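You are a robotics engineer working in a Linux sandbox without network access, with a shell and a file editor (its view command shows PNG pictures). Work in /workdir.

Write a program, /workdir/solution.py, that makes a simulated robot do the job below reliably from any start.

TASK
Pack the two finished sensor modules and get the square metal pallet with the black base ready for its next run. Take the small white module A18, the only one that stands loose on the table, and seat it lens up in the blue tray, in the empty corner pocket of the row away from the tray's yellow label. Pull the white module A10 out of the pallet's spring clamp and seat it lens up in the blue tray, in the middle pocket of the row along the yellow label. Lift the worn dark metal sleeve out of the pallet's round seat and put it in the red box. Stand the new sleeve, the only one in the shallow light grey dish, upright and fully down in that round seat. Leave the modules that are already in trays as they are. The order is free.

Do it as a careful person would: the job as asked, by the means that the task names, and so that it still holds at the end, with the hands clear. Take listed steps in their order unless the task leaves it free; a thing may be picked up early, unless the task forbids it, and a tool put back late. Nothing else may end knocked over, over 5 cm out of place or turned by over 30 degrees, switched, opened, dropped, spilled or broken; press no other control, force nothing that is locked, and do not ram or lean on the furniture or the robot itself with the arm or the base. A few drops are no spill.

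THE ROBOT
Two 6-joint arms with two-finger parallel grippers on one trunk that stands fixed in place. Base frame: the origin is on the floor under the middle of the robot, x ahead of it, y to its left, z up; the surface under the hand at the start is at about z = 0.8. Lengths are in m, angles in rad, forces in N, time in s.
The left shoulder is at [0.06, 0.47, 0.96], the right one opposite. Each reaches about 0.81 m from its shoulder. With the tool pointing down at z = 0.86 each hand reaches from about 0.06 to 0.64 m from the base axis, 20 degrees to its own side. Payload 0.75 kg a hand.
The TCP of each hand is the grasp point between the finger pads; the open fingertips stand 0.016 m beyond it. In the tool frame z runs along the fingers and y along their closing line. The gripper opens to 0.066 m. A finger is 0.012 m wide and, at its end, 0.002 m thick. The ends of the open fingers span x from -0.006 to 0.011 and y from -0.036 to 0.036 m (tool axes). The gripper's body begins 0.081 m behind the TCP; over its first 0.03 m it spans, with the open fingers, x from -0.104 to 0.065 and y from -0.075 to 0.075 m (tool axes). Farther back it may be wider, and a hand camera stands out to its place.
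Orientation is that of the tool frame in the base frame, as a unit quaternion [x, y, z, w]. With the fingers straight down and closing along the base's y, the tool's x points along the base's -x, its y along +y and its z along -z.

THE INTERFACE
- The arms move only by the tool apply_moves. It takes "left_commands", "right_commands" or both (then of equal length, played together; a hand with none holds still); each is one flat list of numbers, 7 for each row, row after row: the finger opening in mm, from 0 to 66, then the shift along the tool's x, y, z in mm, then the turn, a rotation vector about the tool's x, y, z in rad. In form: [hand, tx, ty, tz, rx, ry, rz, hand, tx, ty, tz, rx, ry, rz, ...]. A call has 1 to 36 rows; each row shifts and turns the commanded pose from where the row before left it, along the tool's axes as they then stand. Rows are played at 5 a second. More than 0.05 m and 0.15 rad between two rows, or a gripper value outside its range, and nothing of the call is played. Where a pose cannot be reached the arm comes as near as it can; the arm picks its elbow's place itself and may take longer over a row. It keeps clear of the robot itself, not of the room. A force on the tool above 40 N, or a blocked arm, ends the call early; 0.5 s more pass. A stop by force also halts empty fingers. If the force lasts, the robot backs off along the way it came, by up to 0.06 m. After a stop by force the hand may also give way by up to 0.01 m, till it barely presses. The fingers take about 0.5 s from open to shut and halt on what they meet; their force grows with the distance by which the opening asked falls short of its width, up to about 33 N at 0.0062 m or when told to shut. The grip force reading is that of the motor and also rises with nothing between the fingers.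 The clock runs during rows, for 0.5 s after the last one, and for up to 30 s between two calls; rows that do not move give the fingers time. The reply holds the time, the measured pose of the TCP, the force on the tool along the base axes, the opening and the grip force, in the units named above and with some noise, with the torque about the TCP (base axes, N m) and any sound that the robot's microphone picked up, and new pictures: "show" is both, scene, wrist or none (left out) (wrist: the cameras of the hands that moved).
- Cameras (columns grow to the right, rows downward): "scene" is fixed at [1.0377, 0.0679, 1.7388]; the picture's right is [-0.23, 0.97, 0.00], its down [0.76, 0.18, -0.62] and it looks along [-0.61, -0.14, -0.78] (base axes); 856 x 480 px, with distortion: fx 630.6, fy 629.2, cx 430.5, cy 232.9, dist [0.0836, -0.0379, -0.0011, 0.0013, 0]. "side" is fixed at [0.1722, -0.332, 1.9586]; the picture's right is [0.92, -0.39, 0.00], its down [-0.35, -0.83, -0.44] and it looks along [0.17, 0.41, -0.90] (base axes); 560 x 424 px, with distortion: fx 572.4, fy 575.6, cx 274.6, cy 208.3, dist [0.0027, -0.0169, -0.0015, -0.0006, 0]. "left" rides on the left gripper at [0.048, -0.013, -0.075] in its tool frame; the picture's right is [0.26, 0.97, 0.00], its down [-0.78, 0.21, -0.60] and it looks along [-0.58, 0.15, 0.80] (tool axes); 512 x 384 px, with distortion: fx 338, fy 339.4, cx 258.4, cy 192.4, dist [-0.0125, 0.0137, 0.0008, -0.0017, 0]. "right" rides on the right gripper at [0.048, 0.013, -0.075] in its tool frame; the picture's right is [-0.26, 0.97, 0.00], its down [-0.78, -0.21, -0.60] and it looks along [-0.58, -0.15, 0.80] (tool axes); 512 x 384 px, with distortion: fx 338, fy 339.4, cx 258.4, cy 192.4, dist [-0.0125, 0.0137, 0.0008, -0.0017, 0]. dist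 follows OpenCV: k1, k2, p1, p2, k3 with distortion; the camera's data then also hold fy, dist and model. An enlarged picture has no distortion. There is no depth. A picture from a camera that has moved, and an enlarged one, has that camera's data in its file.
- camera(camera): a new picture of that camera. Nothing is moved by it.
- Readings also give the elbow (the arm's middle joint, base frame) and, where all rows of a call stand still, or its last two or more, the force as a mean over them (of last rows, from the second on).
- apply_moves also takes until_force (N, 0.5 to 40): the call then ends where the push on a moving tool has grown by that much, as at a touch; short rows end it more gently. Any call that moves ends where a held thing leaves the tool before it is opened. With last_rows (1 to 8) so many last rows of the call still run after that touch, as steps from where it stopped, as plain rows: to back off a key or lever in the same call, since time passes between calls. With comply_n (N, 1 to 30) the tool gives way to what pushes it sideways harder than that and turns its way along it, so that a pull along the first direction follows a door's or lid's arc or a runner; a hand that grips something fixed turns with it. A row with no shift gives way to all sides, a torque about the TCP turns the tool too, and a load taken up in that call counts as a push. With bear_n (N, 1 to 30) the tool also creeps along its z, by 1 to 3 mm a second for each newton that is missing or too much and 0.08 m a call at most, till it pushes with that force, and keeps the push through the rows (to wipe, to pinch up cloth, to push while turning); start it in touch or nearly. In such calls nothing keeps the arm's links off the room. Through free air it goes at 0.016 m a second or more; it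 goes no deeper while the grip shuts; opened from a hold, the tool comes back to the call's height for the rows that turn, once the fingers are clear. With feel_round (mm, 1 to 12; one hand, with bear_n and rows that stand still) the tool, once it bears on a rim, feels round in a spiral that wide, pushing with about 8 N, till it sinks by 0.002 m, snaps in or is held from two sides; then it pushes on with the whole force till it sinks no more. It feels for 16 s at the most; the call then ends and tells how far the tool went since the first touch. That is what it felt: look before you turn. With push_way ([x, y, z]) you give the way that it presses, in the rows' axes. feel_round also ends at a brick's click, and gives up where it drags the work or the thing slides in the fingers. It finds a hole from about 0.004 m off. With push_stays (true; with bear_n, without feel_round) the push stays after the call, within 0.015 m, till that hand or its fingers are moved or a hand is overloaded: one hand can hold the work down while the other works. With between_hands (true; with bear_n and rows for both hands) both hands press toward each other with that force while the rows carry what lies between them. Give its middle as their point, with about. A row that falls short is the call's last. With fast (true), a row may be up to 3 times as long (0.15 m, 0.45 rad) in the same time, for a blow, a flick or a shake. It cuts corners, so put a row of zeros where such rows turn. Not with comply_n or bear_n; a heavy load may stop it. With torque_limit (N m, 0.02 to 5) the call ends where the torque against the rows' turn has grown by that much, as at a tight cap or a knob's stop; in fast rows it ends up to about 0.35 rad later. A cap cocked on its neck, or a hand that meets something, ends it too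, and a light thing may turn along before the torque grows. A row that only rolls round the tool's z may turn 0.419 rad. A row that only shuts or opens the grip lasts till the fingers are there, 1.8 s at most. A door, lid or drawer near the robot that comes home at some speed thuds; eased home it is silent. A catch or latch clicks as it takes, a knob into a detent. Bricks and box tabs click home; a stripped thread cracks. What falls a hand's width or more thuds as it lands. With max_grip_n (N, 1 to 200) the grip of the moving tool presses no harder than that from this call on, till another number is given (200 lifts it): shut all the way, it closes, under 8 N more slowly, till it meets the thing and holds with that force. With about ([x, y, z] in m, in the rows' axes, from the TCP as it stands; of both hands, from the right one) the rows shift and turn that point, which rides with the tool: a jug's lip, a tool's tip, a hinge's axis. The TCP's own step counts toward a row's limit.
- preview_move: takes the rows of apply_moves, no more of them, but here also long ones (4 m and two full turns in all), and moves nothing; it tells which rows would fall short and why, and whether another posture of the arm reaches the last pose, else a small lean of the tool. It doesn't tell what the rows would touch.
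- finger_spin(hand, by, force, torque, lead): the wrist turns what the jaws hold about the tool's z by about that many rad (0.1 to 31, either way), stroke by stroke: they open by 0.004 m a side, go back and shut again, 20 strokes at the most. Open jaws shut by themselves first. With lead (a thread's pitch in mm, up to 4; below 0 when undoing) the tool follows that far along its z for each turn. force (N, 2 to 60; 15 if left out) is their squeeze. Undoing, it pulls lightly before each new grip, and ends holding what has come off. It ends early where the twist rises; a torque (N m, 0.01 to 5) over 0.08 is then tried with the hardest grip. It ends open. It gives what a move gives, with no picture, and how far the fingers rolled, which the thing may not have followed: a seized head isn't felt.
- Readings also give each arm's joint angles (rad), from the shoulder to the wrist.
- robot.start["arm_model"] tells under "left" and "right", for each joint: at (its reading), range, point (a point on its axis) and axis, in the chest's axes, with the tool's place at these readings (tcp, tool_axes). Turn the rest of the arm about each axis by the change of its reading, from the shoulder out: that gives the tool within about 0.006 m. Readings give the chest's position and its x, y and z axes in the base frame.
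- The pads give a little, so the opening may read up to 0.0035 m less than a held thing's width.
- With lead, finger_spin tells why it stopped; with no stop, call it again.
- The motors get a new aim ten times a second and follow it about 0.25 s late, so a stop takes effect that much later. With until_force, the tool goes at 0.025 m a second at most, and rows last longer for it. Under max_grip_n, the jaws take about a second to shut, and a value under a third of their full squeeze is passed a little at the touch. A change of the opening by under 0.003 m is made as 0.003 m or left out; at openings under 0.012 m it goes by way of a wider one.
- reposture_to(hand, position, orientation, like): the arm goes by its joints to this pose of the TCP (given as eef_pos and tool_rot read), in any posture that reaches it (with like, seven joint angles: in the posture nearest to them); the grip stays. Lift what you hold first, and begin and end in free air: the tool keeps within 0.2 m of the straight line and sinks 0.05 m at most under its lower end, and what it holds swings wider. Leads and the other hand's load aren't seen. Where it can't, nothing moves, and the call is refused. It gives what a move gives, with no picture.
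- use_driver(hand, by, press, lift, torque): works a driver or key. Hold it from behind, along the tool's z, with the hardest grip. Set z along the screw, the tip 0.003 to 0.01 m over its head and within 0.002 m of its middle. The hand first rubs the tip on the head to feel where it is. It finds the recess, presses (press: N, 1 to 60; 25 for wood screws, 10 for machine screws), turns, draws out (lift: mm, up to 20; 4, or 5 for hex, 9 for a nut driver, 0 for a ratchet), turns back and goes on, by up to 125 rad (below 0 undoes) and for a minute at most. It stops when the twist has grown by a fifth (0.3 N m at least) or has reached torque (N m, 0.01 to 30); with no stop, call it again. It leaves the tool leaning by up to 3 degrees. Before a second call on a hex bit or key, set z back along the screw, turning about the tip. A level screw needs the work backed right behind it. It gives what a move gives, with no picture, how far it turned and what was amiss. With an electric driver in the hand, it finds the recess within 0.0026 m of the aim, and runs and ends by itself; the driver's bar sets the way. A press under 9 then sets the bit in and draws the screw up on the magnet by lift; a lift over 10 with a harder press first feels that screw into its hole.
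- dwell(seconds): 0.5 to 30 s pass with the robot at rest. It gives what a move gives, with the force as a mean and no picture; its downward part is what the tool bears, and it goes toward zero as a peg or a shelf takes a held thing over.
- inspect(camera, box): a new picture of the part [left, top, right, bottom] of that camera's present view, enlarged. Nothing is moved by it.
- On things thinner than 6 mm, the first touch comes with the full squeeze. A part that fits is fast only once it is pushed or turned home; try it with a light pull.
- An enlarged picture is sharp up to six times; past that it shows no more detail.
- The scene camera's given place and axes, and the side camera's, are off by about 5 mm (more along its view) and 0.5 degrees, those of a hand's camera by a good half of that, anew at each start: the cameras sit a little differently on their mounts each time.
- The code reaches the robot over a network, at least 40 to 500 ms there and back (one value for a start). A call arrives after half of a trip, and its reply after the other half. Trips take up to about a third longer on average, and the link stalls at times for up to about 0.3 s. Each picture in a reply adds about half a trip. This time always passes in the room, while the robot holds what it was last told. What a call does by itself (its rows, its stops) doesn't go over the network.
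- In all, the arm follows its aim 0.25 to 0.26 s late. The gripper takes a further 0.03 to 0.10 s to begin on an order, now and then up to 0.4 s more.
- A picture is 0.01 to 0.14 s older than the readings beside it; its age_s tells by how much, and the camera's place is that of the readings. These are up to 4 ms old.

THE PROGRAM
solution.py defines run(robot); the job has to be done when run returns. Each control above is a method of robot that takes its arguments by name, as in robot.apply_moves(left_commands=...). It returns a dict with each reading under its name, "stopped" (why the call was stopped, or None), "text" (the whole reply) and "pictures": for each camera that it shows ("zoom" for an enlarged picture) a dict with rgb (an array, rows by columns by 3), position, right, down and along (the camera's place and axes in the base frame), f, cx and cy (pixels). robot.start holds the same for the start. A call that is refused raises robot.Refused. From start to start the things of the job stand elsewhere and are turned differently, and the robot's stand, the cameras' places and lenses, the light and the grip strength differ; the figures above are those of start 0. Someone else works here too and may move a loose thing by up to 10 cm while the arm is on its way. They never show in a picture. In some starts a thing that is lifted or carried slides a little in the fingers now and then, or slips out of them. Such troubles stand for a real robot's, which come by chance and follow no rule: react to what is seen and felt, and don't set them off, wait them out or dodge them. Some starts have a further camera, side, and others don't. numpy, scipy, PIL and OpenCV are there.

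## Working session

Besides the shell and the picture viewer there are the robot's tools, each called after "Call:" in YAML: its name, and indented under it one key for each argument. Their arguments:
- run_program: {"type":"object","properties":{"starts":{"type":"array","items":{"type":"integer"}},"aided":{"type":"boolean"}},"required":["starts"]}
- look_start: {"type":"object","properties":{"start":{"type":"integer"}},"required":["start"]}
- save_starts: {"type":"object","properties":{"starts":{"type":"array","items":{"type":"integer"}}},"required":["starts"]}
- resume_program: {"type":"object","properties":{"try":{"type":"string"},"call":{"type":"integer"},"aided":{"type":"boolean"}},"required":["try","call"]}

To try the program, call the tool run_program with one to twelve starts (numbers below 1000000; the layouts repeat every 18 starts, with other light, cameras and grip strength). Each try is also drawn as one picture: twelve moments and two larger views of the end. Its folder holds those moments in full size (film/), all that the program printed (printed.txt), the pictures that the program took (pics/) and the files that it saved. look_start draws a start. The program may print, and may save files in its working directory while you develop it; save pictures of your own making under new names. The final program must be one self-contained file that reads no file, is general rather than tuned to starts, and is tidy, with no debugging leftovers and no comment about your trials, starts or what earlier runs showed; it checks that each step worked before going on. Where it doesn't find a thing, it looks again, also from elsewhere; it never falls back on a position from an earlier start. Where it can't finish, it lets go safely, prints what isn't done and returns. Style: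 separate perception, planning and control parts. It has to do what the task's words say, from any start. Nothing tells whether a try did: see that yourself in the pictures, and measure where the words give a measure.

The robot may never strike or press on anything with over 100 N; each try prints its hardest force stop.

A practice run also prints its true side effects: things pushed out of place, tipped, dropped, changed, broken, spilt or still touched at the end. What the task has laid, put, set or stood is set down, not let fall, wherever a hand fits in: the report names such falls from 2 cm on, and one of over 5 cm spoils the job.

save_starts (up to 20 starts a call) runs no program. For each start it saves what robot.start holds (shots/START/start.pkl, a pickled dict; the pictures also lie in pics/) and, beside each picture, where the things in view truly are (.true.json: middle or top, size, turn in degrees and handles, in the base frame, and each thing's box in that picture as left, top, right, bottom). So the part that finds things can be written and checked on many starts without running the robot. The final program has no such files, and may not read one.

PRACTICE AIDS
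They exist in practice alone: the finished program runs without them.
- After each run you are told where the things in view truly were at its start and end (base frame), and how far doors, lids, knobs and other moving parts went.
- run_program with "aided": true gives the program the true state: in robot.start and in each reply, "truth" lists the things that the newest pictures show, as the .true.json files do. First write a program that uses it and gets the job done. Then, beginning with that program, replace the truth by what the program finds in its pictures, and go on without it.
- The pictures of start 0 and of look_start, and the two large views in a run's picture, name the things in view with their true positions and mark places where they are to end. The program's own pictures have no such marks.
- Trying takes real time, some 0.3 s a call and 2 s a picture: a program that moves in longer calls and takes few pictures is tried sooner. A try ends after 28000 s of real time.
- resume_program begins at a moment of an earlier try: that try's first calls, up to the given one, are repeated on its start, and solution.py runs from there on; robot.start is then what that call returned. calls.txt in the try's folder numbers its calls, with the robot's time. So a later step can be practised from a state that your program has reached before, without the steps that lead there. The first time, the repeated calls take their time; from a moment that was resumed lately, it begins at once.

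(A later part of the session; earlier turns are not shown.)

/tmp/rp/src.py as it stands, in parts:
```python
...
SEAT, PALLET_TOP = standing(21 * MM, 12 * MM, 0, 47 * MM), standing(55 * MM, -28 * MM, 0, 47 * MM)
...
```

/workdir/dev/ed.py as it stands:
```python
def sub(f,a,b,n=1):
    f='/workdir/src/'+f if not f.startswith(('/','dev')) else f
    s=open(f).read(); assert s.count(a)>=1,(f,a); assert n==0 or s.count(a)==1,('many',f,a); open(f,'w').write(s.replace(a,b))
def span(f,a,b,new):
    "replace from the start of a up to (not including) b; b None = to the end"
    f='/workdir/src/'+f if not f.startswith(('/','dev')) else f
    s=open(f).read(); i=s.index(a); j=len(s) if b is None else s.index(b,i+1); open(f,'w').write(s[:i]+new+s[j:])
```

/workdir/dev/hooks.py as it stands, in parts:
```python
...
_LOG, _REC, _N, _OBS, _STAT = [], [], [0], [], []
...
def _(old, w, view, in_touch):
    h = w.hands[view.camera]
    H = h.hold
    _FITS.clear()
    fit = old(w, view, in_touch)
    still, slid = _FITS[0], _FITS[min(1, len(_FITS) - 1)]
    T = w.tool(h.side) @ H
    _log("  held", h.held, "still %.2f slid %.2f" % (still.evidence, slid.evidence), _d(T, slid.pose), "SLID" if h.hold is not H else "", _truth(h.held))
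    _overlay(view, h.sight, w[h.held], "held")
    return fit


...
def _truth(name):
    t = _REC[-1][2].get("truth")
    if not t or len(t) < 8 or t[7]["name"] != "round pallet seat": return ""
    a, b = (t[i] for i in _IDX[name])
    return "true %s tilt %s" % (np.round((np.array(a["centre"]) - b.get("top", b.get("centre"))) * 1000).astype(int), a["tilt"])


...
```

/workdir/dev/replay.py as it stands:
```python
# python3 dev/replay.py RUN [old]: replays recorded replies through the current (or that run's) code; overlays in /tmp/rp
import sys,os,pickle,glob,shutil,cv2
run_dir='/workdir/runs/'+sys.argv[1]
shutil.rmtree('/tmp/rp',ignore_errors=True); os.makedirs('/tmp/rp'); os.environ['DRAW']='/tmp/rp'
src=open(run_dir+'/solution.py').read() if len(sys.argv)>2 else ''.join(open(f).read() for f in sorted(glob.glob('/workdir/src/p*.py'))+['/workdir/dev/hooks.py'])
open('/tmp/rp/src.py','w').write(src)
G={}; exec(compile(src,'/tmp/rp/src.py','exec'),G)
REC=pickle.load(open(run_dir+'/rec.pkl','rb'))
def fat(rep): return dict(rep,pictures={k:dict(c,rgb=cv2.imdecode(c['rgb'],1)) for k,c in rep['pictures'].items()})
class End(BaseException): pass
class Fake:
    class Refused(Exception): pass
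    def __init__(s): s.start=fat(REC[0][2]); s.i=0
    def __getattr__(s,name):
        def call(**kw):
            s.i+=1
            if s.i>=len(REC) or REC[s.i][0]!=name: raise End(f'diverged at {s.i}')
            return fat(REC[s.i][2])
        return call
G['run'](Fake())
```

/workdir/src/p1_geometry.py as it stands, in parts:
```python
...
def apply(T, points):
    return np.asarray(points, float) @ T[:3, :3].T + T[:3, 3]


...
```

```bash
cd /workdir; python3 - <<'E'
import sys
sys.path.insert(0,'/workdir/dev')
from ed import *
sub('dev/hooks.py','''"SLID" if h.hold is not H else "", _truth(h.held))''','''"SLID" if h.hold is not H else "", _truth(h.held), _bel(w, h.held))''')
open('dev/hooks.py','a').write('''

def _bel(w, name):
    if name != "new" or "pallet" not in w: return ""
    t = _REC[-1][2].get("truth")
    b = (apply(w[name], (0, 0, 0.0113)) - (w["pallet"] @ SEAT)[:3, 3]) * 1000
    return "bel %s" % b
''')
E
timeout 550 python3 dev/replay.py 028_start161 2>&1 | tail -1; grep -E "held new|obs le pallet" /tmp/rp/log.txt | sed -E 's/ +/ /g; s/\[ /[/g; s/ \]/]/g; s/-0\.( |\])/0\1/g; s/\.( |\])/\1/g; s/still.*true/true/' | awk '{n=substr($1,2)+0; if(n>=72&&n<=98)print}' | paste - - | cut -c1-170
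```

```text
Not done: the new sleeve in the round seat
[72] held new true [173 43 -2] tilt 0 bel [172.6 42.3 -2.1]	[73] held new true [-2 2 46] tilt 1 bel [-0.5 0.6 46.8]
[73] obs le pallet sc 0.62 n 203 sh 0.29 sd 4.9 chi 2 inn [1.8 -1.6 1 0.1 -0.8 -0.8] 	[74] held new true [0 0 27] tilt 1 bel [0.4 0.1 27.2]
[74] obs le pallet sc 0.58 n 180 sh 0.25 sd 1.1 chi 6 inn [1 -1.2 0.6 0 -0.3 0] 	[75] held new true [0 -1 19] tilt 2 bel [-0.1 0.3 18.5]
[75] obs le pallet sc 0.55 n 166 sh 0.23 sd 1.0 chi 0 inn [0 -0.2 0.1 0.1 -0.1 -0.1] 	[76] held new true [0 -1 18] tilt 1 bel [0.2 0.5 17.4]
[76] obs le pallet sc 0.55 n 167 sh 0.24 sd 0.9 chi 0 inn [0 0 0.1 0.1 0 -0.1] 	[77] held new true [-1 -2 19] tilt 1 bel [-0.7 -0.4 17.5]
[77] obs le pallet sc 0.55 n 165 sh 0.23 sd 0.9 chi 0 inn [0.2 0 0.1 0.1 0 -0.1] 	[78] held new true [-1 -2 20] tilt 2 bel [-0.8 0.2 18.5]
[78] obs le pallet sc 0.54 n 167 sh 0.24 sd 0.9 chi 0 inn [0.2 0 0 0 0 -0.1] 	[79] held new true [-1 -2 20] tilt 2 bel [-0.8 0.2 19.2]
[79] obs le pallet sc 0.56 n 167 sh 0.24 sd 0.6 chi 1 inn [0 0.1 0.1 0.3 -0.1 -0.1] 	[80] held new true [1 -3 17] tilt 2 bel [0.9 -0.8 15.2]
[80] obs le pallet sc 0.53 n 166 sh 0.24 sd 0.9 chi 1 inn [0.1 0 -0.1 0.2 -0.1 -0.2] 	[81] held new true [1 -4 16] tilt 2 bel [1 -1 14.4]
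[81] obs le pallet sc 0.55 n 136 sh 0.19 sd 0.9 chi 4 inn [-0.5 0.2 0.1 0 0.3 -0.1] 	[82] held new true [0 -2 28] tilt 2 bel [0 0.1 26.6]
[82] obs le pallet sc 0.56 n 178 sh 0.25 sd 1.1 chi 2 inn [0.4 -0.2 0.3 0.3 -0.2 -0.1] 	[83] held new true [-1 -3 19] tilt 2 bel [-1.2 0.2 16.7]
[83] obs le pallet sc 0.57 n 163 sh 0.23 sd 1.0 chi 1 inn [0.2 0.2 -0.1 0.2 0 -0.1] 	[84] held new true [0 -3 19] tilt 2 bel [-0.5 0.1 17]
[84] obs le pallet sc 0.56 n 165 sh 0.23 sd 0.9 chi 0 inn [-0.1 0 0 0.1 0 -0.1] 	[85] held new true [1 -3 19] tilt 2 bel [0.3 0.3 17.2]
[85] obs le pallet sc 0.57 n 167 sh 0.24 sd 0.9 chi 0 inn [0.1 0.2 0.1 0.1 0 -0.1] 	[86] held new true [-1 -4 20] tilt 2 bel [-2 -1.1 17.7]
[86] obs le pallet sc 0.51 n 173 sh 0.25 sd 0.9 chi 0 inn [-0.1 0.1 0 0.1 0 0] 	[87] held new true [0 -3 20] tilt 3 bel [-0.2 -0.1 18.2]
[87] obs le pallet sc 0.58 n 165 sh 0.23 sd 0.9 chi 1 inn [-0.2 0.1 0.3 0 0 -0.1] 	[88] held new true [1 -4 16] tilt 2 bel [0.8 -0.6 13.7]
[88] obs le pallet sc 0.55 n 137 sh 0.19 sd 0.9 chi 2 inn [0.1 0.1 -0.1 -0.1 0.3 0] 	[89] held new true [1 -4 16] tilt 2 bel [0.8 -1.1 13.9]
[89] obs le pallet sc 0.55 n 136 sh 0.19 sd 0.9 chi 1 inn [0 0 0 -0.1 0.2 0] 	[90] held new true [1 -4 30] tilt 2 bel [-0.4 -0.9 26.9]
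[90] obs le pallet sc 0.54 n 180 sh 0.26 sd 1.1 chi 2 inn [0.1 -0.2 0.3 0.1 -0.3 0] 	[91] held new true [0 -3 19] tilt 2 bel [-0.7 0.3 16]
[91] obs le pallet sc 0.55 n 163 sh 0.23 sd 1.0 chi 1 inn [0.3 0 -0.3 0.1 -0.1 0] 	[92] held new true [1 -3 22] tilt 2 bel [0.3 -0.3 18.6]
[92] obs le pallet sc 0.57 n 170 sh 0.24 sd 0.9 chi 0 inn [-0.2 0 0 0.1 0 0] 	[93] held new true [1 -3 20] tilt 2 bel [0.1 0.3 17.3]
[93] obs le pallet sc 0.55 n 169 sh 0.24 sd 0.9 chi 0 inn [-0.1 0.1 0 0 0 -0.1] 	[94] held new true [1 -3 19] tilt 2 bel [-0.3 0.6 16.1]
[94] obs le pallet sc 0.55 n 168 sh 0.24 sd 0.9 chi 0 inn [-0.1 0.1 -0.1 0.1 0 0] 	[95] held new true [1 -3 21] tilt 2 bel [0.4 -0.4 18.6]
[95] obs le pallet sc 0.57 n 170 sh 0.24 sd 0.9 chi 0 inn [0.2 -0.1 0.2 0 0 0] 	[96] held new true [1 -3 16] tilt 2 bel [0.2 -0.3 12.7]
[96] obs le pallet sc 0.52 n 169 sh 0.24 sd 0.9 chi 0 inn [0.1 0 -0.1 0 0 -0.1] 	[97] held new true [1 -4 16] tilt 2 bel [0.4 -1.1 12.6]
[97] obs le pallet sc 0.51 n 156 sh 0.22 sd 0.9 chi 0 inn [-0.1 0 -0.2 0 0.1 0] 	
```

View /tmp/rp/079_pallet.jpg

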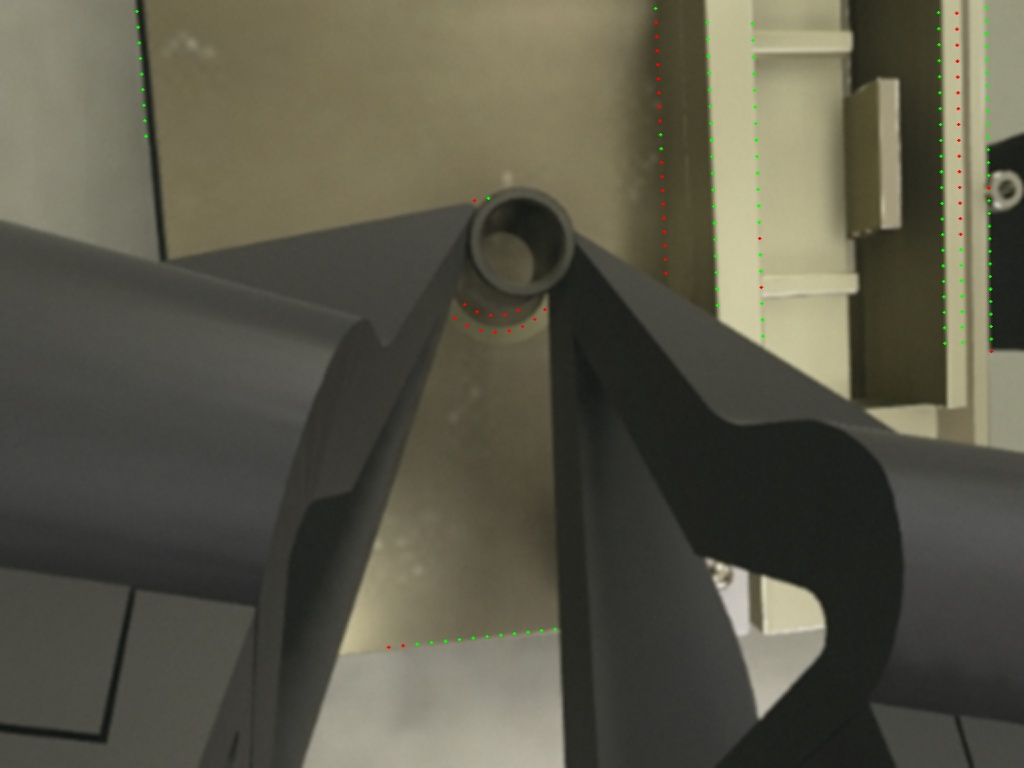

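```bash
cd /workdir && wc -l src/*.py && cat src/p3a_models.py && cat src/p8_job.py
```

```text
   144 src/p1_geometry.py
   105 src/p2_shape.py
   225 src/p3a_models.py
    66 src/p3b_kinematics.py
   393 src/p4_perception.py
   357 src/p5_world.py
   452 src/p6_planning.py
   284 src/p7_control.py
   369 src/p8_job.py
  2395 total


class Kind:
    """A sort of thing: its look, its bulk and the turn after which it looks about the same.

    `proof` is the evidence that a close look must give before it counts as found.
    """

    def __init__(self, shape, hull, period=2 * math.pi, proof=0.25):
        self.shape, self.hull, self.period, self.proof = shape, hull, period, proof
        self.sought = self
        self.corners = np.vstack([solid.corners for solid in hull])
        self.middle = (self.corners.min(axis=0) + self.corners.max(axis=0)) / 2
        self.radius = np.linalg.norm(self.corners[:, :2], axis=1).max()


# Where the lens stands on a module (mm), and the direction from it to the flex cable.
LENS, FLEX = 3.56, 12 * DEG


def module_kind():
    """The origin is in the middle of the foot, and x points to the end with the lens."""
    s, lens = Shape(1.0), LENS
    s.solids += [Solid.box((-17, 17), (-11, 11), (0, 3.2)), Solid.box((-15.8, 15.8), (-9.6, 9.6), (3.2, 10.5)),
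                 Solid.round(lens, 0, 8.2, (11, 14.5), 7.4), Solid.round(lens, 0, 7.2, (14.5, 16.5)),
                 Solid.box((7.5, 13.5), (0.5, 5), (13, 25)), Solid.box((12.7, 16), (-1, 7), (11, 12.4)),
                 Solid.box((-15.3, -5.5), (-9, -0.6), (11, 11.9))]
    s.detail = 2.5
    s.rectangle((-17, 17), (-10.8, 10.8), 0.35, GREEN, below=True, sides="xXY")
    s.rectangle((-17, 17), (-10.8, 10.8), 0.25, ANY, below=True, sides="y")
    s.rectangle((-16.3, 16.3), (-10.9, 10.9), 3.3, -DEEP_GREEN, trim=2, below=True, sides="xX")
    s.detail = 100
    s.corners(16.2, 10, (4, 10.5))
    s.rectangle((-16.45, 16.45), (-10.2, 10.2), 11.0, BRIGHT, trim=2, sides="xyY", only=FAR)
    s.rectangle((-16.15, 16.15), (-9.9, 9.9), 10.9, BRIGHT, trim=2, sides="xyY", only=NEAR)
    s.rectangle((-15.33, -5.51), (-9.05, -0.59), 12.13, DEEP_GREEN)
    s.rectangle((12.5, 16.4), (-1.16, 7.08), 12.67, DARK, sides="XyY")
    s.circle(lens, 0, 12.44, 7.86, DARK, NEAR)
    s.circle(lens, 0, 15.49, 7.86, DARK, FAR)
    s.circle(lens, 0, 16.93, 7.38, DARK, NEAR)
    s.barrel(lens, 0, 4.82, (19, 26), DARK)
    s.circle(lens, 0, 25.79, 5.11, ANY, FAR)
    s.circle(lens, 0, 27, 3.83, DARK)
    return Kind(s, [Solid.box((-17, 17), (-11, 11), (0, 12)), Solid.round(lens, 0, 8, (12, 27), 5.5)])


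def sleeve_kind(worn):
    """The far side of the worn sleeve's mouth may glint. The new one's lower opening shows through its mouth."""
    s = Shape(1.0)
    s.barrel(0, 0, 7.3, (1.5, 21.5))
    s.circle(0, 0, 0.2, 7.3, ANY, NEAR)
    if worn:
        s.circle(0, 0, 23.0, 6.05, DARK, NEAR)
        s.circle(0, 0, 23.0, 6.05, ANY, FAR)
    else:
        s.circle(0, 0, 23.0, 5.5, DARK)
        s.circle(0, 0, 23.2, 7.3, ANY, FAR, droop=0.4)
        s.circle(0, 0, 0, 5.55)
        s.solids = Solid.ring((6, 7.3), (0, 22.8))
    return Kind(s, [Solid.round(0, 0, 7.4, (0, 23.2))], period=0, proof=0.35)


def tray_kind():
    """The yellow label lies on the side of -x."""
    s = Shape(2.5)
    s.solids.append(Solid.box((-59.5, 59.5), (-84.5, 84.5), (0, 4)))
    s.rectangle((-59.8, 59.8), (-81, 81), 4.44, BLUE, sides="xX", only=FAR)
    s.rectangle((-59.8, 59.8), (-84.9, 84.9), 1.5, BLUE, below=True)
    s.rectangle((-57, -48.8), (-23.1, 23.1), 5.75, YELLOW)
    s.paint((-40, 50), (-70, 70), 5, (-1, 0, 1))
    s.paint((-55, -51), (-21, 21), 5.75, (0.5, 0.5, -1))
    hull = [Solid.box((-60, 60), (-85, 85), (0, 5)), Solid.box((-42, 42), (-75, 75), (5, 9))]
    for sign in (1, -1):
        hull.append(Solid.box((-59.8, 59.8), (sign * 82.1, sign * 84.9), (5, 14)))
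        s.solids.append(hull[-1])
        s.line((-59.8, sign * 84.9, 14), (59.8, sign * 84.9, 14), sign * EY, BLUE, 2, FAR)
    s.detail = 2.3
    for sign in (1, -1):
        s.line((-59.8, sign * 82.1, 14), (59.8, sign * 82.1, 14), -sign * EY, BRIGHT, 2, NEAR)
    for x, y, sign in itertools.product((-27, 27), (-54, 0, 54), (1, -1)):
        for xs, ys, long_sides in ((sorted((x + sign * 12.73, x + sign * 14.9)), (y - 11.7, y + 11.7), "xX"),
                                   ((x - 8.5, x + 8.5), sorted((y + sign * 18.52, y + sign * 21.03)), "yY")):
            s.solids.append(Solid.box(xs, ys, (5, 8)))
            s.rectangle(xs, ys, 9.0, BRIGHT, only=FAR)
            s.rectangle(xs, ys, 8.8, BRIGHT, only=NEAR)
            s.rectangle(xs, ys, 4.9, DARK, below=True, sides=long_sides)
    return Kind(s, hull, proof=0.16)


def pallet_kind():
    """The spring clamp lies on the side of -x."""
    s = Shape(2.5)
    s.solids += [Solid.box((-80, 80), (-80, 80), (18, 44)), Solid.box((-79, 77), (-78, 78), (44, 47)),
                 Solid.box((-50, -19), (-43, 38), (47, 58)), Solid.round(21, 12, 11.2, (47, 47.5))]
    s.rectangle((-79.6, 77.3), (-78.1, 78.1), 47)
    for x, y, z, radius in ((59.8, 58.1, 47, 5.44), (12.8, -60.1, 47, 5.44), (32.5, -60.1, 47, 2.3),
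                            (-36.2, -55.1, 69, 4), (-36.2, 53.2, 62, 4), (21, 12, 51.2, 8.6)):
        s.circle(x, y, z, radius, DARK)
    s.circle(21, 12, 51.2, 11.45)
    s.circle(21, 12, 47, 11.45, ANY, NEAR)
    first = len(s.solids)
    s.block((-13.3, 31.7), (-52.9, -44), (48, 54.3), foot=None, upright=False)
    s.block((-54.1, -16.4), (-64.9, -43.6), (47, 69))
    s.block((-18.7, -11.3), (-43.6, 38.2), (47, 68.1))
    s.block((-54.1, -50.8), (-43.6, 38.2), (47, 68.1), upright=False)
    s.block((-54.1, -20.4), (38.2, 76.1), (47, 62))
    s.block((-16.1, 11.5), (52.3, 74.1), (47, 65.5), top=None, foot=BRIGHT, upright=False, trim=2)
    s.rectangle((-16.1, -5), (52.3, 74.1), 65.5, BRIGHT, 2)
    s.rectangle((0.4, 11.5), (52.3, 74.1), 65.5, BRIGHT, 2)
    return Kind(s, [Solid.box((-80, 80), (-80, 80), (0, 47)), Solid.box((-54, -12), (-44, 38), (47, 62.3)),
                    Solid.box((-54, -46), (44, 76), (47, 72)), Solid.round(21, 12, 11.5, (47, 51.2))] + s.solids[first:], proof=0.33)


def tub_kind(x, y, height, wall, floor, tone):
    s = Shape(2.5)
    for sign in (1, -1):
        s.solids += [Solid.box((sign * (x - 2), sign * (x - 0.7)), (0.7 - y, y - 0.7), (0, height - 1)),
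                     Solid.box((0.7 - x, x - 0.7), (sign * (y - 2), sign * (y - 0.7)), (0, height - 1))]
    s.rectangle((-x, x), (-y, y), height, tone, 6, only=FAR)
    if tone is BRIGHT:
        s.rectangle((-x, x), (-y, y), height + 0.5, tone, 6, only=NEAR)
    else:
        s.rectangle((-x, x), (-y, y), 0.4, tone, 6, below=True)
        s.paint((-30, 30), (-40, 40), height / 2, (1, -1, 0))
    s.detail = wall
    s.rectangle((wall - x, x - wall), (wall - y, y - wall), height + 0.2, DARK, 4)
    hull = [Solid.box((-x, x), (-y, y), (0, floor))]
    for sign in (1, -1):
        hull += [Solid.box((sign * (x - 3), sign * x), (-y, y), (0, height)),
                 Solid.box((-x, x), (sign * (y - 3), sign * y), (0, height))]
    return Kind(s, hull, math.pi, proof=0.16)


def dish_kind():
    """From afar its thin rim shows as a bright line, which is wider than the rim itself."""
    kind, line = tub_kind(55, 40, 16, 2.7, 4, BRIGHT), Shape(2.5)
    for grown, tone in ((1.5, BRIGHT), (-4.2, DARK)):
        line.rectangle((-55 - grown, 55 + grown), (-40 - grown, 40 + grown), 16, tone, 6)
    kind.sought, kind.proof = Kind(line, kind.hull, kind.period), 0.48
    return kind


def post_foot(height):
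    s = Shape(4)
    s.solids.append(Solid.box((-19, 19), (-19, 19), (0, 620)))
    for face in (EX, -EX, EY, -EY):
        side = np.cross(EZ, face)
        s.line(20 * (face + side) + 8 * EZ, 20 * (face + side) + height * EZ)
        for sign in (1, -1):
            foot = 20 * face + sign * 4.2 * side
            s.line(foot + 10 * EZ, foot + height * EZ, sign * side, DARK)
    s.spacing = 1.5
    s.rectangle((-20.4, 20.4), (-50.8, 50.8), 4, BRIGHT, sides="yY")
    for sign in (1, -1):
        s.rectangle((-20.4, 20.4), sorted((sign * 20, sign * 50.8)), 4, BRIGHT, sides="xX")
    return s


def post_kind():
    """The tall post on the bench, with its terminal box on the side of +x."""
    s = post_foot(160)
    s.spacing = 4
    s.block((20.3, 121.9), (-26.4, 16.8), (205, 325), trim=6)
    kind = Kind(s, [Solid.box((-20, 20), (-20, 20), (0, 640)), Solid.box((20, 125), (-50, 20), (185, 345)),
                    Solid.box((20, 80), (-55, 10), (0, 640)), Solid.box((-20, 20), (-50, 50), (0, 4)),
                    Solid.box((-10, 4), (-43, 43), (0, 11))])
    kind.sought = Kind(post_foot(40), [Solid.box((-20, 20), (-50, 50), (0, 20))], math.pi)
    return kind


MODULE, TRAY, PALLET, POST = module_kind(), tray_kind(), pallet_kind(), post_kind()
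NEW_SLEEVE, WORN_SLEEVE = sleeve_kind(worn=False), sleeve_kind(worn=True)
DISH, BOX = dish_kind(), tub_kind(40, 55.5, 33.7, 2, 3, RED)
HOSTS = {"pallet": PALLET, "tray": TRAY, "box": BOX, "dish": DISH}
LARGE = {**HOSTS, "post": POST}
SMALL = {"worn": WORN_SLEEVE, "A10": MODULE, "A18": MODULE, "new": NEW_SLEEVE}

# Places on the things, each in the frame of its thing.
POCKETS = {(row, place): standing(row * 27 * MM, place * 54 * MM, -90 * DEG, 5 * MM)
           for row in (-1, 1) for place in (-1, 0, 1)}
CLAMP = standing(-29.9 * MM, -3.9 * MM, -90 * DEG, 58.8 * MM)
SEAT, PALLET_TOP = standing(21 * MM, 12 * MM, 0, 47 * MM), standing(55 * MM, -28 * MM, 0, 47 * MM)
FLOORS = {"dish": 4.2 * MM, "box": 3 * MM, "tray": 5 * MM, "pallet": 47 * MM, None: 0.0}

# The gripper, in the tool's frame. TIP lies between the fingertips.
TIP = np.array([2.5, 0, 15.5]) * MM


def finger_solids(opening):
    solids = []
    for sign in (1, -1):
        tip = [(x, y, 15.5) for x in (-2.4, 7.5) for y in (0, 1.8)]
        knee = [(x, y, -41) for x in (-22, 19) for y in (5.5, 26)]
        root = list(itertools.product((-27, 30), (4, 26), (-44, -82)))
        for corners in (tip + knee, knee + root):
            solids.append(Solid((np.array(corners) * MM + opening / 2 * EY) * (1, sign, 1)))
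    return solids


def finger_shape(opening):
    """The outlines of the fingers as the hand's camera sees them."""
    s = Shape(1.2)
    for sign in (1, -1):
        inner, outer, back, edge, shoulder = (
            (np.array(point) + (opening / MM / 2 - 0.08) * EY) * (1, sign, 1)
            for point in ((-2.18, 0, 15.16), (7.31, 0, 15.16), (-12.9, 3.02, -14), (7.31, 3.04, 15.16),
                          (13.18, 15.82, -14)))
        s.line(inner, outer, -sign * EY, DARK, 1)
        s.line(inner, back, (-1, -sign, 0), DARK, 1)
        s.line(edge, shoulder, (1, sign, 1), DARK, 1)
    return s


def palm_solids(side):
    """The rail, the wrist, the block on its bracket and the small camera."""
    camera_y = -13 if side == "left" else 13
    rail = [(x, y, z) for z in (-81, -103) for sign in (1, -1)
            for x, y in ((-24, sign * 75), (22, sign * 75), (-34, sign * 20), (28, sign * 20))]
    block = [(x, y, z) for y in (-23, 23) for x, z in ((-104, -96), (-64, -113), (-74, -141), (-115, -123))]
    return [Solid(np.array(rail) * MM), Solid(np.array(block) * MM),
            Solid.box((-70, 24), (-20, 20), (-115, -138)), Solid.round(0, 0, 34, (-103, -215)),
            Solid.box((42, 63), (camera_y - 10, camera_y + 10), (-74, -94))]


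PLATFORM = Solid.box((-200, 172), (-610, 610), (780, 836))


# ======================================================================== the job

class Job:
    STEPS = {"worn": "the worn sleeve in the red box", "A10": "module A10 in its pocket",
             "A18": "module A18 in its pocket", "new": "the new sleeve in the round seat"}
    ATTEMPTS = 20
    LOOKOUTS = np.array(list(itertools.product((0.4, 0.6), (-0.3, -0.1, 0.1, 0.3), [TABLE])))

    def __init__(self, robot):
        self.world = World(robot.start)
        self.planner, self.scout = Planner(self.world), Scout(robot, self.world)
        self.arms = {side: Arm(robot, self.world, side) for side in SIDES}
        self.filled, self.done, self.setbacks = {}, set(), 0

    def rest_joints(self, side):
        inward = -25 * DEG if side == "left" else 25 * DEG
        return joints_for(side, standing(*SHOULDER[side][:2], inward, 0) @ standing(0.22, 0, inward, 1.1)
                          @ pose(rotation=POINTING_DOWN))

    def draw_back(self, side):
        start, rest = self.world.hands[side].joints, self.rest_joints(side)
        self.arms[side].travel([start, np.r_[start[0], rest[1:5], start[5]], rest], show=False)

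    def go(self, side, joints, show=True):
        return self.arms[side].travel(self.planner.route(side, joints), show)

    def park(self, side):
        if np.abs(self.world.hands[side].joints - self.rest_joints(side)).max() > 0.1:
            self.go(side, self.rest_joints(side), show=False)

    def vantages(self, points=()):
        """Views of the bench: from the cameras as they stand with the free hands parked, then from over the points."""
        world = self.world
        free = [side for side, hand in world.hands.items() if not hand.held]
        for side in free:
            self.park(side)
        for camera in (*world.given, *SIDES):
            yield self.scout.look(camera)
        for point in points:
            for side in sorted(SIDES, key=lambda side: (side not in free, np.linalg.norm(point - SHOULDER[side]))):
                try:
                    self.park(SIDES[side == "left"])
                    view = self.go(side, self.planner.viewpoint(side, point, 0.25))
                except Trouble:
                    continue
                yield view
                break

    def survey(self):
        """Maps the bench from afar."""
        world, scout = self.world, self.scout
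        for side in SIDES:
            self.draw_back(side)
        views = list(self.vantages())
        for view in views:
            if view.camera in SIDES:
                world.calibrate(view)
            scout.study(view)
            for name in HOSTS:
                if name not in world:
                    scout.find(view, name)
        scout.find_post(views)
        if "pallet" in world:
            self.load_pallet()
        for view in views:
            for name in ("new", "A18"):
                if name not in world:
                    scout.find(view, name)
            if "tray" in world and len(self.filled) < len(POCKETS):
                self.filled = {**scout.find_in_pockets(view), **self.filled}
        for view in views:
            world.aim(view)
            world.clutter.add(view, world.hulls())

    def load_pallet(self):
        for name, stance in (("A10", CLAMP), ("worn", SEAT)):
            self.world.enter(name, SMALL[name], self.world["pallet"] @ stance, resting(stance, 1.5 * MM, 2 * DEG), "pallet")

    def seek(self, name):
        """Looks for a thing that is not on the map, from one place after another."""
        world = self.world
        points = list(world.clutter.least_seen(self.LOOKOUTS))
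        if name in world.lost:
            points.insert(0, np.append(world[name][:2, 3], TABLE))
        for view in self.vantages(points):
            self.scout.study(view)
            if self.scout.find(view, name):
                return
        raise Impasse(f"{name} cannot be found")

    def require(self, *names):
        for name in names:
            if name not in self.world:
                self.seek(name)
                if name == "pallet" and "A10" not in self.world.hosts:
                    self.load_pallet()

    def empty_corner(self):
        """The corner pocket of the row away from the label that had no module in it."""
        views = self.vantages([self.world["tray"][:3, 3]])
        while not any(corner in self.filled for corner in ((1, -1), (1, 1))):
            view = next(views, None)
            if view is None:
                raise Impasse("the tray's corner pockets cannot be seen")
            self.filled = {**self.scout.find_in_pockets(view), **self.filled}
        return min(((1, -1), (1, 1)), key=lambda corner: self.filled.get(corner, 0.5))

    def check(self, view, name, share=0.0):
        """Learns from the hand's view, which has to show a thing if that share of it should be in sight."""
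        world = self.world
        if world.hosts[name]:
            self.check(view, world.hosts[name], share=0.3)
        world.unsettle(name, 0.25 * MM, 0.25 * MM / world.kinds[name].radius)
        if world.in_sight(view, name) < share:
            world.observe(view, name, least=World.CLEAR)
        elif not (world.observe(view, name) or world.observe_widely(view, name)):
            world.distrust(view.camera)
            raise Lost(name)

    def take_bearings(self, side, name, grasp):
        """Shows the hand's camera the large things near a thing, till the arm's error is known well there."""
        world = self.world
        nearest = sorted((other for other in HOSTS if other in world),
                         key=lambda other: np.linalg.norm(world[other][:3, 3] - world[name][:3, 3]))
        for other in nearest[:2]:
            if world.doubt(side, world.joints_for(side, world[name] @ grasp.pose), name) > 7 * MM:
                with contextlib.suppress(Trouble):
                    self.scout.study(self.go(side, self.planner.viewpoint(side, world[other][:3, 3], 0.25)))

    def check_held(self, view, in_touch=False):
        hand = self.world.hands[view.camera]
        if hand.opening < 4 * MM:
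            raise Lost(hand.held)
        self.world.observe_held(view, in_touch)

    def check_carried(self, view, place, in_touch=False):
        self.check_held(view, in_touch)
        if place.host:
            self.check(view, place.host, share=0.3)
        else:
            self.scout.study(view)

    def steer(self, side, wanted, point, check, slop):
        """Moves the tool to a pose that the pictures keep correcting, till a point of it is near enough.

        Where a small correction does not overcome the joints' friction, the tool comes down anew.
        """
        world, run_up = self.world, []
        for attempt in range(7):
            check(self.arms[side].glide(*run_up, wanted()))
            miss = apply(world.tool(side), point) - apply(wanted(), point)
            if np.linalg.norm(miss / slop) < 1 + 0.25 * max(attempt - 1, 0):
                return miss
            if attempt > 1 and miss[2] > 5 * MM:
                raise Trouble(f"the {side} hand is held back")
            run_up = [shifted(wanted(), 0.01 * EZ)] if miss[2] < -2 * MM or attempt % 3 == 2 else []
        raise Trouble(f"the {side} hand does not settle")

    def pick(self, name, grasp, lift=Planner.LIFT):
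        world, side = self.world, grasp.side
        arm, hand = self.arms[side], world.hands[side]
        self.planner.intend(side, world[name] @ grasp.pose)
        self.park(SIDES[side == "left"])
        arm.grip(grasp.width + Planner.SPREAD)
        if not world.hosts[name]:
            self.take_bearings(side, name, grasp)

        def wanted(back):
            return lambda: backed(world[name] @ grasp.pose, back)

        def check(view):
            self.check(view, name)

        view = self.go(side, self.planner.standoff(side, wanted(0.085)() @ pose(6 * MM * EX)))
        self.scout.study(view, but=world.hosts[name])
        self.check(view, name, share=0.5)
        self.steer(side, wanted(Planner.BACK), TIP, check, 3 * MM)
        self.steer(side, wanted(0.018), TIP, check, 2 * MM)
        self.steer(side, wanted(0), TIP, check, 1.4 * MM)
        view = arm.grip(0, show=True)
        if not 4 * MM < hand.opening < grasp.width + 2.5 * MM:
            raise Trouble(f"the fingers did not close on {name}")
        world.unsettle(name, *((2 * MM, 25 * DEG) if grasp.roughness else (1.2 * MM, 12 * DEG)))
        if not grasp.roughness:
            world.centre(side, name, grasp.pose)
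        if not world.observe(view, name):
            raise Trouble(f"{name} does not sit between the fingers as planned")
        world.take_hold(view, name)
        self.check_held(arm.glide(shifted(world.tool(side), lift * EZ), pace=6 * MM, free=False))

    def over(self, side, place, shift):
        """The tool's pose at which what it holds is off its place by this shift."""
        return shifted(place.pose(self.world), shift) @ inverse(self.world.hands[side].hold)

    def hover(self, side, place, shift, slop, in_touch=False):
        self.steer(side, lambda: self.over(side, place, shift), self.world.hands[side].hold[:3, 3],
                   lambda view: self.check_carried(view, place, in_touch), slop)

    def lower_into(self, side, place):
        """Lowers the held thing into its place; where it meets the rim instead, aims a little aside."""
        world, arm, hand = self.world, self.arms[side], self.world.hands[side]

        def offset():
            return world[hand.held][:3, 3] - place.pose(world)[:3, 3]

        aim = Aim(place.leeway, place.pose(world)[:3, 3] - apply(self.over(side, place, 0 * EZ), hand.mount[:3, 3]))
        for _ in range(4):
            lateral = aim.best()
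            self.hover(side, place, (place.rim + 0.012) * EZ, 2.5 * MM)
            self.hover(side, place, lateral + (place.rim + 0.0025) * EZ, (0.45 * place.leeway,) * 2 + (2 * MM,), True)
            for depth in (0.5 * MM, 2.5 * MM):
                if offset()[2] > MM:
                    view = arm.glide(self.over(side, place, lateral - depth * EZ), pace=3 * MM, free=False)
                    self.check_carried(view, place, in_touch=True)
            if offset()[2] < 2.2 * MM:
                return
            aim.failed(offset())
        raise Trouble(f"{hand.held} does not go down into its place")

    def lower_onto_table(self, side, place):
        """The bare table gives the hand no sight of its height, so the thing is lowered till it holds the hand back."""
        world, arm = self.world, self.arms[side]
        self.hover(side, place, 0.015 * EZ, 3 * MM)
        for height in np.arange(7, -22, -4) * MM:
            before, wanted = world.tool(side)[2, 3], self.over(side, place, height * EZ)
            arm.glide(wanted, pace=3 * MM, show=False, free=False)
            if world.tool(side)[2, 3] > max(wanted[2, 3] + 3.5 * MM, before - 1.5 * MM):
                self.check_held(arm.glide(world.tool(side), free=False), in_touch=True)
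                world.touch(side, TABLE)
                return
        raise Trouble("the table cannot be felt")

    def put(self, side, place, straight=False):
        world, arm, hand = self.world, self.arms[side], self.world.hands[side]
        name = hand.held
        self.planner.intend(side, self.over(side, place, 0 * EZ))
        if not straight:
            view = self.go(side, self.planner.standoff(side, self.over(side, place, (Planner.LIFT + 0.005) * EZ)))
            if place.host:
                self.scout.study(view, but=place.host)
            self.check_carried(view, place)
        if place.host:
            self.lower_into(side, place)
        else:
            self.lower_onto_table(side, place)
        world.let_go(arm.grip(hand.opening + 9 * MM, show=True), place.host, place.pose(world)[2, 3])
        self.check(arm.glide(backed(world.tool(side), Planner.BACK)), name)

    def recover(self):
        """Opens empty fingers and takes the hands up from the things."""
        world = self.world
        for side, hand in world.hands.items():
            arm, tool = self.arms[side], world.tool(side)
            if hand.held and hand.opening < 4 * MM:
                world.lose(hand.held)
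            with contextlib.suppress(Trouble):
                if not hand.held and arm.opening == 0:
                    arm.grip(hand.opening + 9 * MM)
                if tool[2, 3] < TABLE + 0.1:
                    arm.glide(shifted(tool, 0.04 * EZ) if hand.held else backed(tool, 0.05), show=False)

    def goal(self, name):
        self.require("pallet", *{"worn": ["box"], "new": ["dish"]}.get(name, ["tray"]))
        if name == "worn":
            return Tub("box")
        if name == "new":
            if self.world.hosts["worn"] == "pallet":
                raise Impasse("the round seat is not free")
            return Place("pallet", SEAT, 4.2 * MM, 1.3 * MM)
        return Place("tray", POCKETS[(-1, 0) if name == "A10" else self.empty_corner()], 4 * MM, 1.5 * MM)

    def haul(self, name):
        """Draws a module that stands out of reach of every grasp a little way along, just off the table."""
        world = self.world
        plan = SMALL[name] is MODULE and not world.hosts[name] and self.planner.haul(name)
        if not plan:
            raise Lost(name, "cannot be taken where it seems to be")
        pinch, end = plan
        self.pick(name, pinch, lift=0.01)
        T = end @ world.hands[pinch.side].hold
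        self.put(pinch.side, Place(None, levelled(T)), straight=True)

    def advance(self, name, goal):
        """Takes a thing up, or puts it down at its goal or on the way there."""
        plan = self.planner.carriage(name, goal)
        hand = self.world.holder(name)
        if hand:
            self.put(hand.side, plan[1] if plan else self.planner.refuge(hand.side))
        elif plan:
            self.pick(name, plan[0])
        else:
            self.haul(name)

    def attempt(self, step, *arguments):
        """Does a step, and makes ready for another if it goes wrong; whether there is any use in going on."""
        try:
            step(*arguments)
        except Trouble as trouble:
            print(trouble)
            self.setbacks += 1
            self.planner.failed()
            if isinstance(trouble, Lost):
                self.world.lose(trouble.name)
            self.recover()
            return not isinstance(trouble, Impasse)
        return True

    def work_on(self, name):
        goal = self.goal(name)
        self.require(*(other for other in HOSTS if other in self.world.lost), name)
        if not self.world.holder(name) and goal.holds(self.world, name):
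            self.done.add(name)
        else:
            self.advance(name, goal)

    def set_down(self, side):
        self.put(side, self.planner.refuge(side))

    def reorient(self):
        """Forgets what was learned about the free arms, and checks the map against the view from afar."""
        world = self.world
        view = next(self.vantages())
        for side, hand in world.hands.items():
            if not hand.held:
                world.forget(side)
        for name in ("tray", "box", "dish"):
            if name in world and self.scout.misses(view, name, share=0.4):
                world.lose(name)

    def achieve(self, name):
        """Works on a thing till it is at its goal; failing that, leaves it standing somewhere safe."""
        before = self.setbacks
        for _ in range(self.ATTEMPTS):
            if self.setbacks >= before + 3:
                self.attempt(self.reorient)
                before = self.setbacks
            if name in self.done or not self.attempt(self.work_on, name):
                break
        for side, hand in 3 * list(self.world.hands.items()):
            if hand.held:
                self.attempt(self.set_down, side)

    def review(self):
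        """Looks once more, with the hands out of the way, whether the things are still where they were put."""
        view = next(self.vantages())
        self.scout.study(view)
        for name in sorted(self.done):
            if self.scout.misses(view, name, share=0.8):
                self.done.remove(name)
                raise Lost(name)

    def run(self):
        self.attempt(self.survey)
        for _ in range(2):
            if len(self.done) < len(self.STEPS):
                for name in self.STEPS:
                    self.achieve(name)
                self.attempt(self.review)
        for side in SIDES:
            self.attempt(self.park, side)
        for name, step in self.STEPS.items():
            if name not in self.done:
                print("Not done:", step)


def run(robot):
    Job(robot).run()
```

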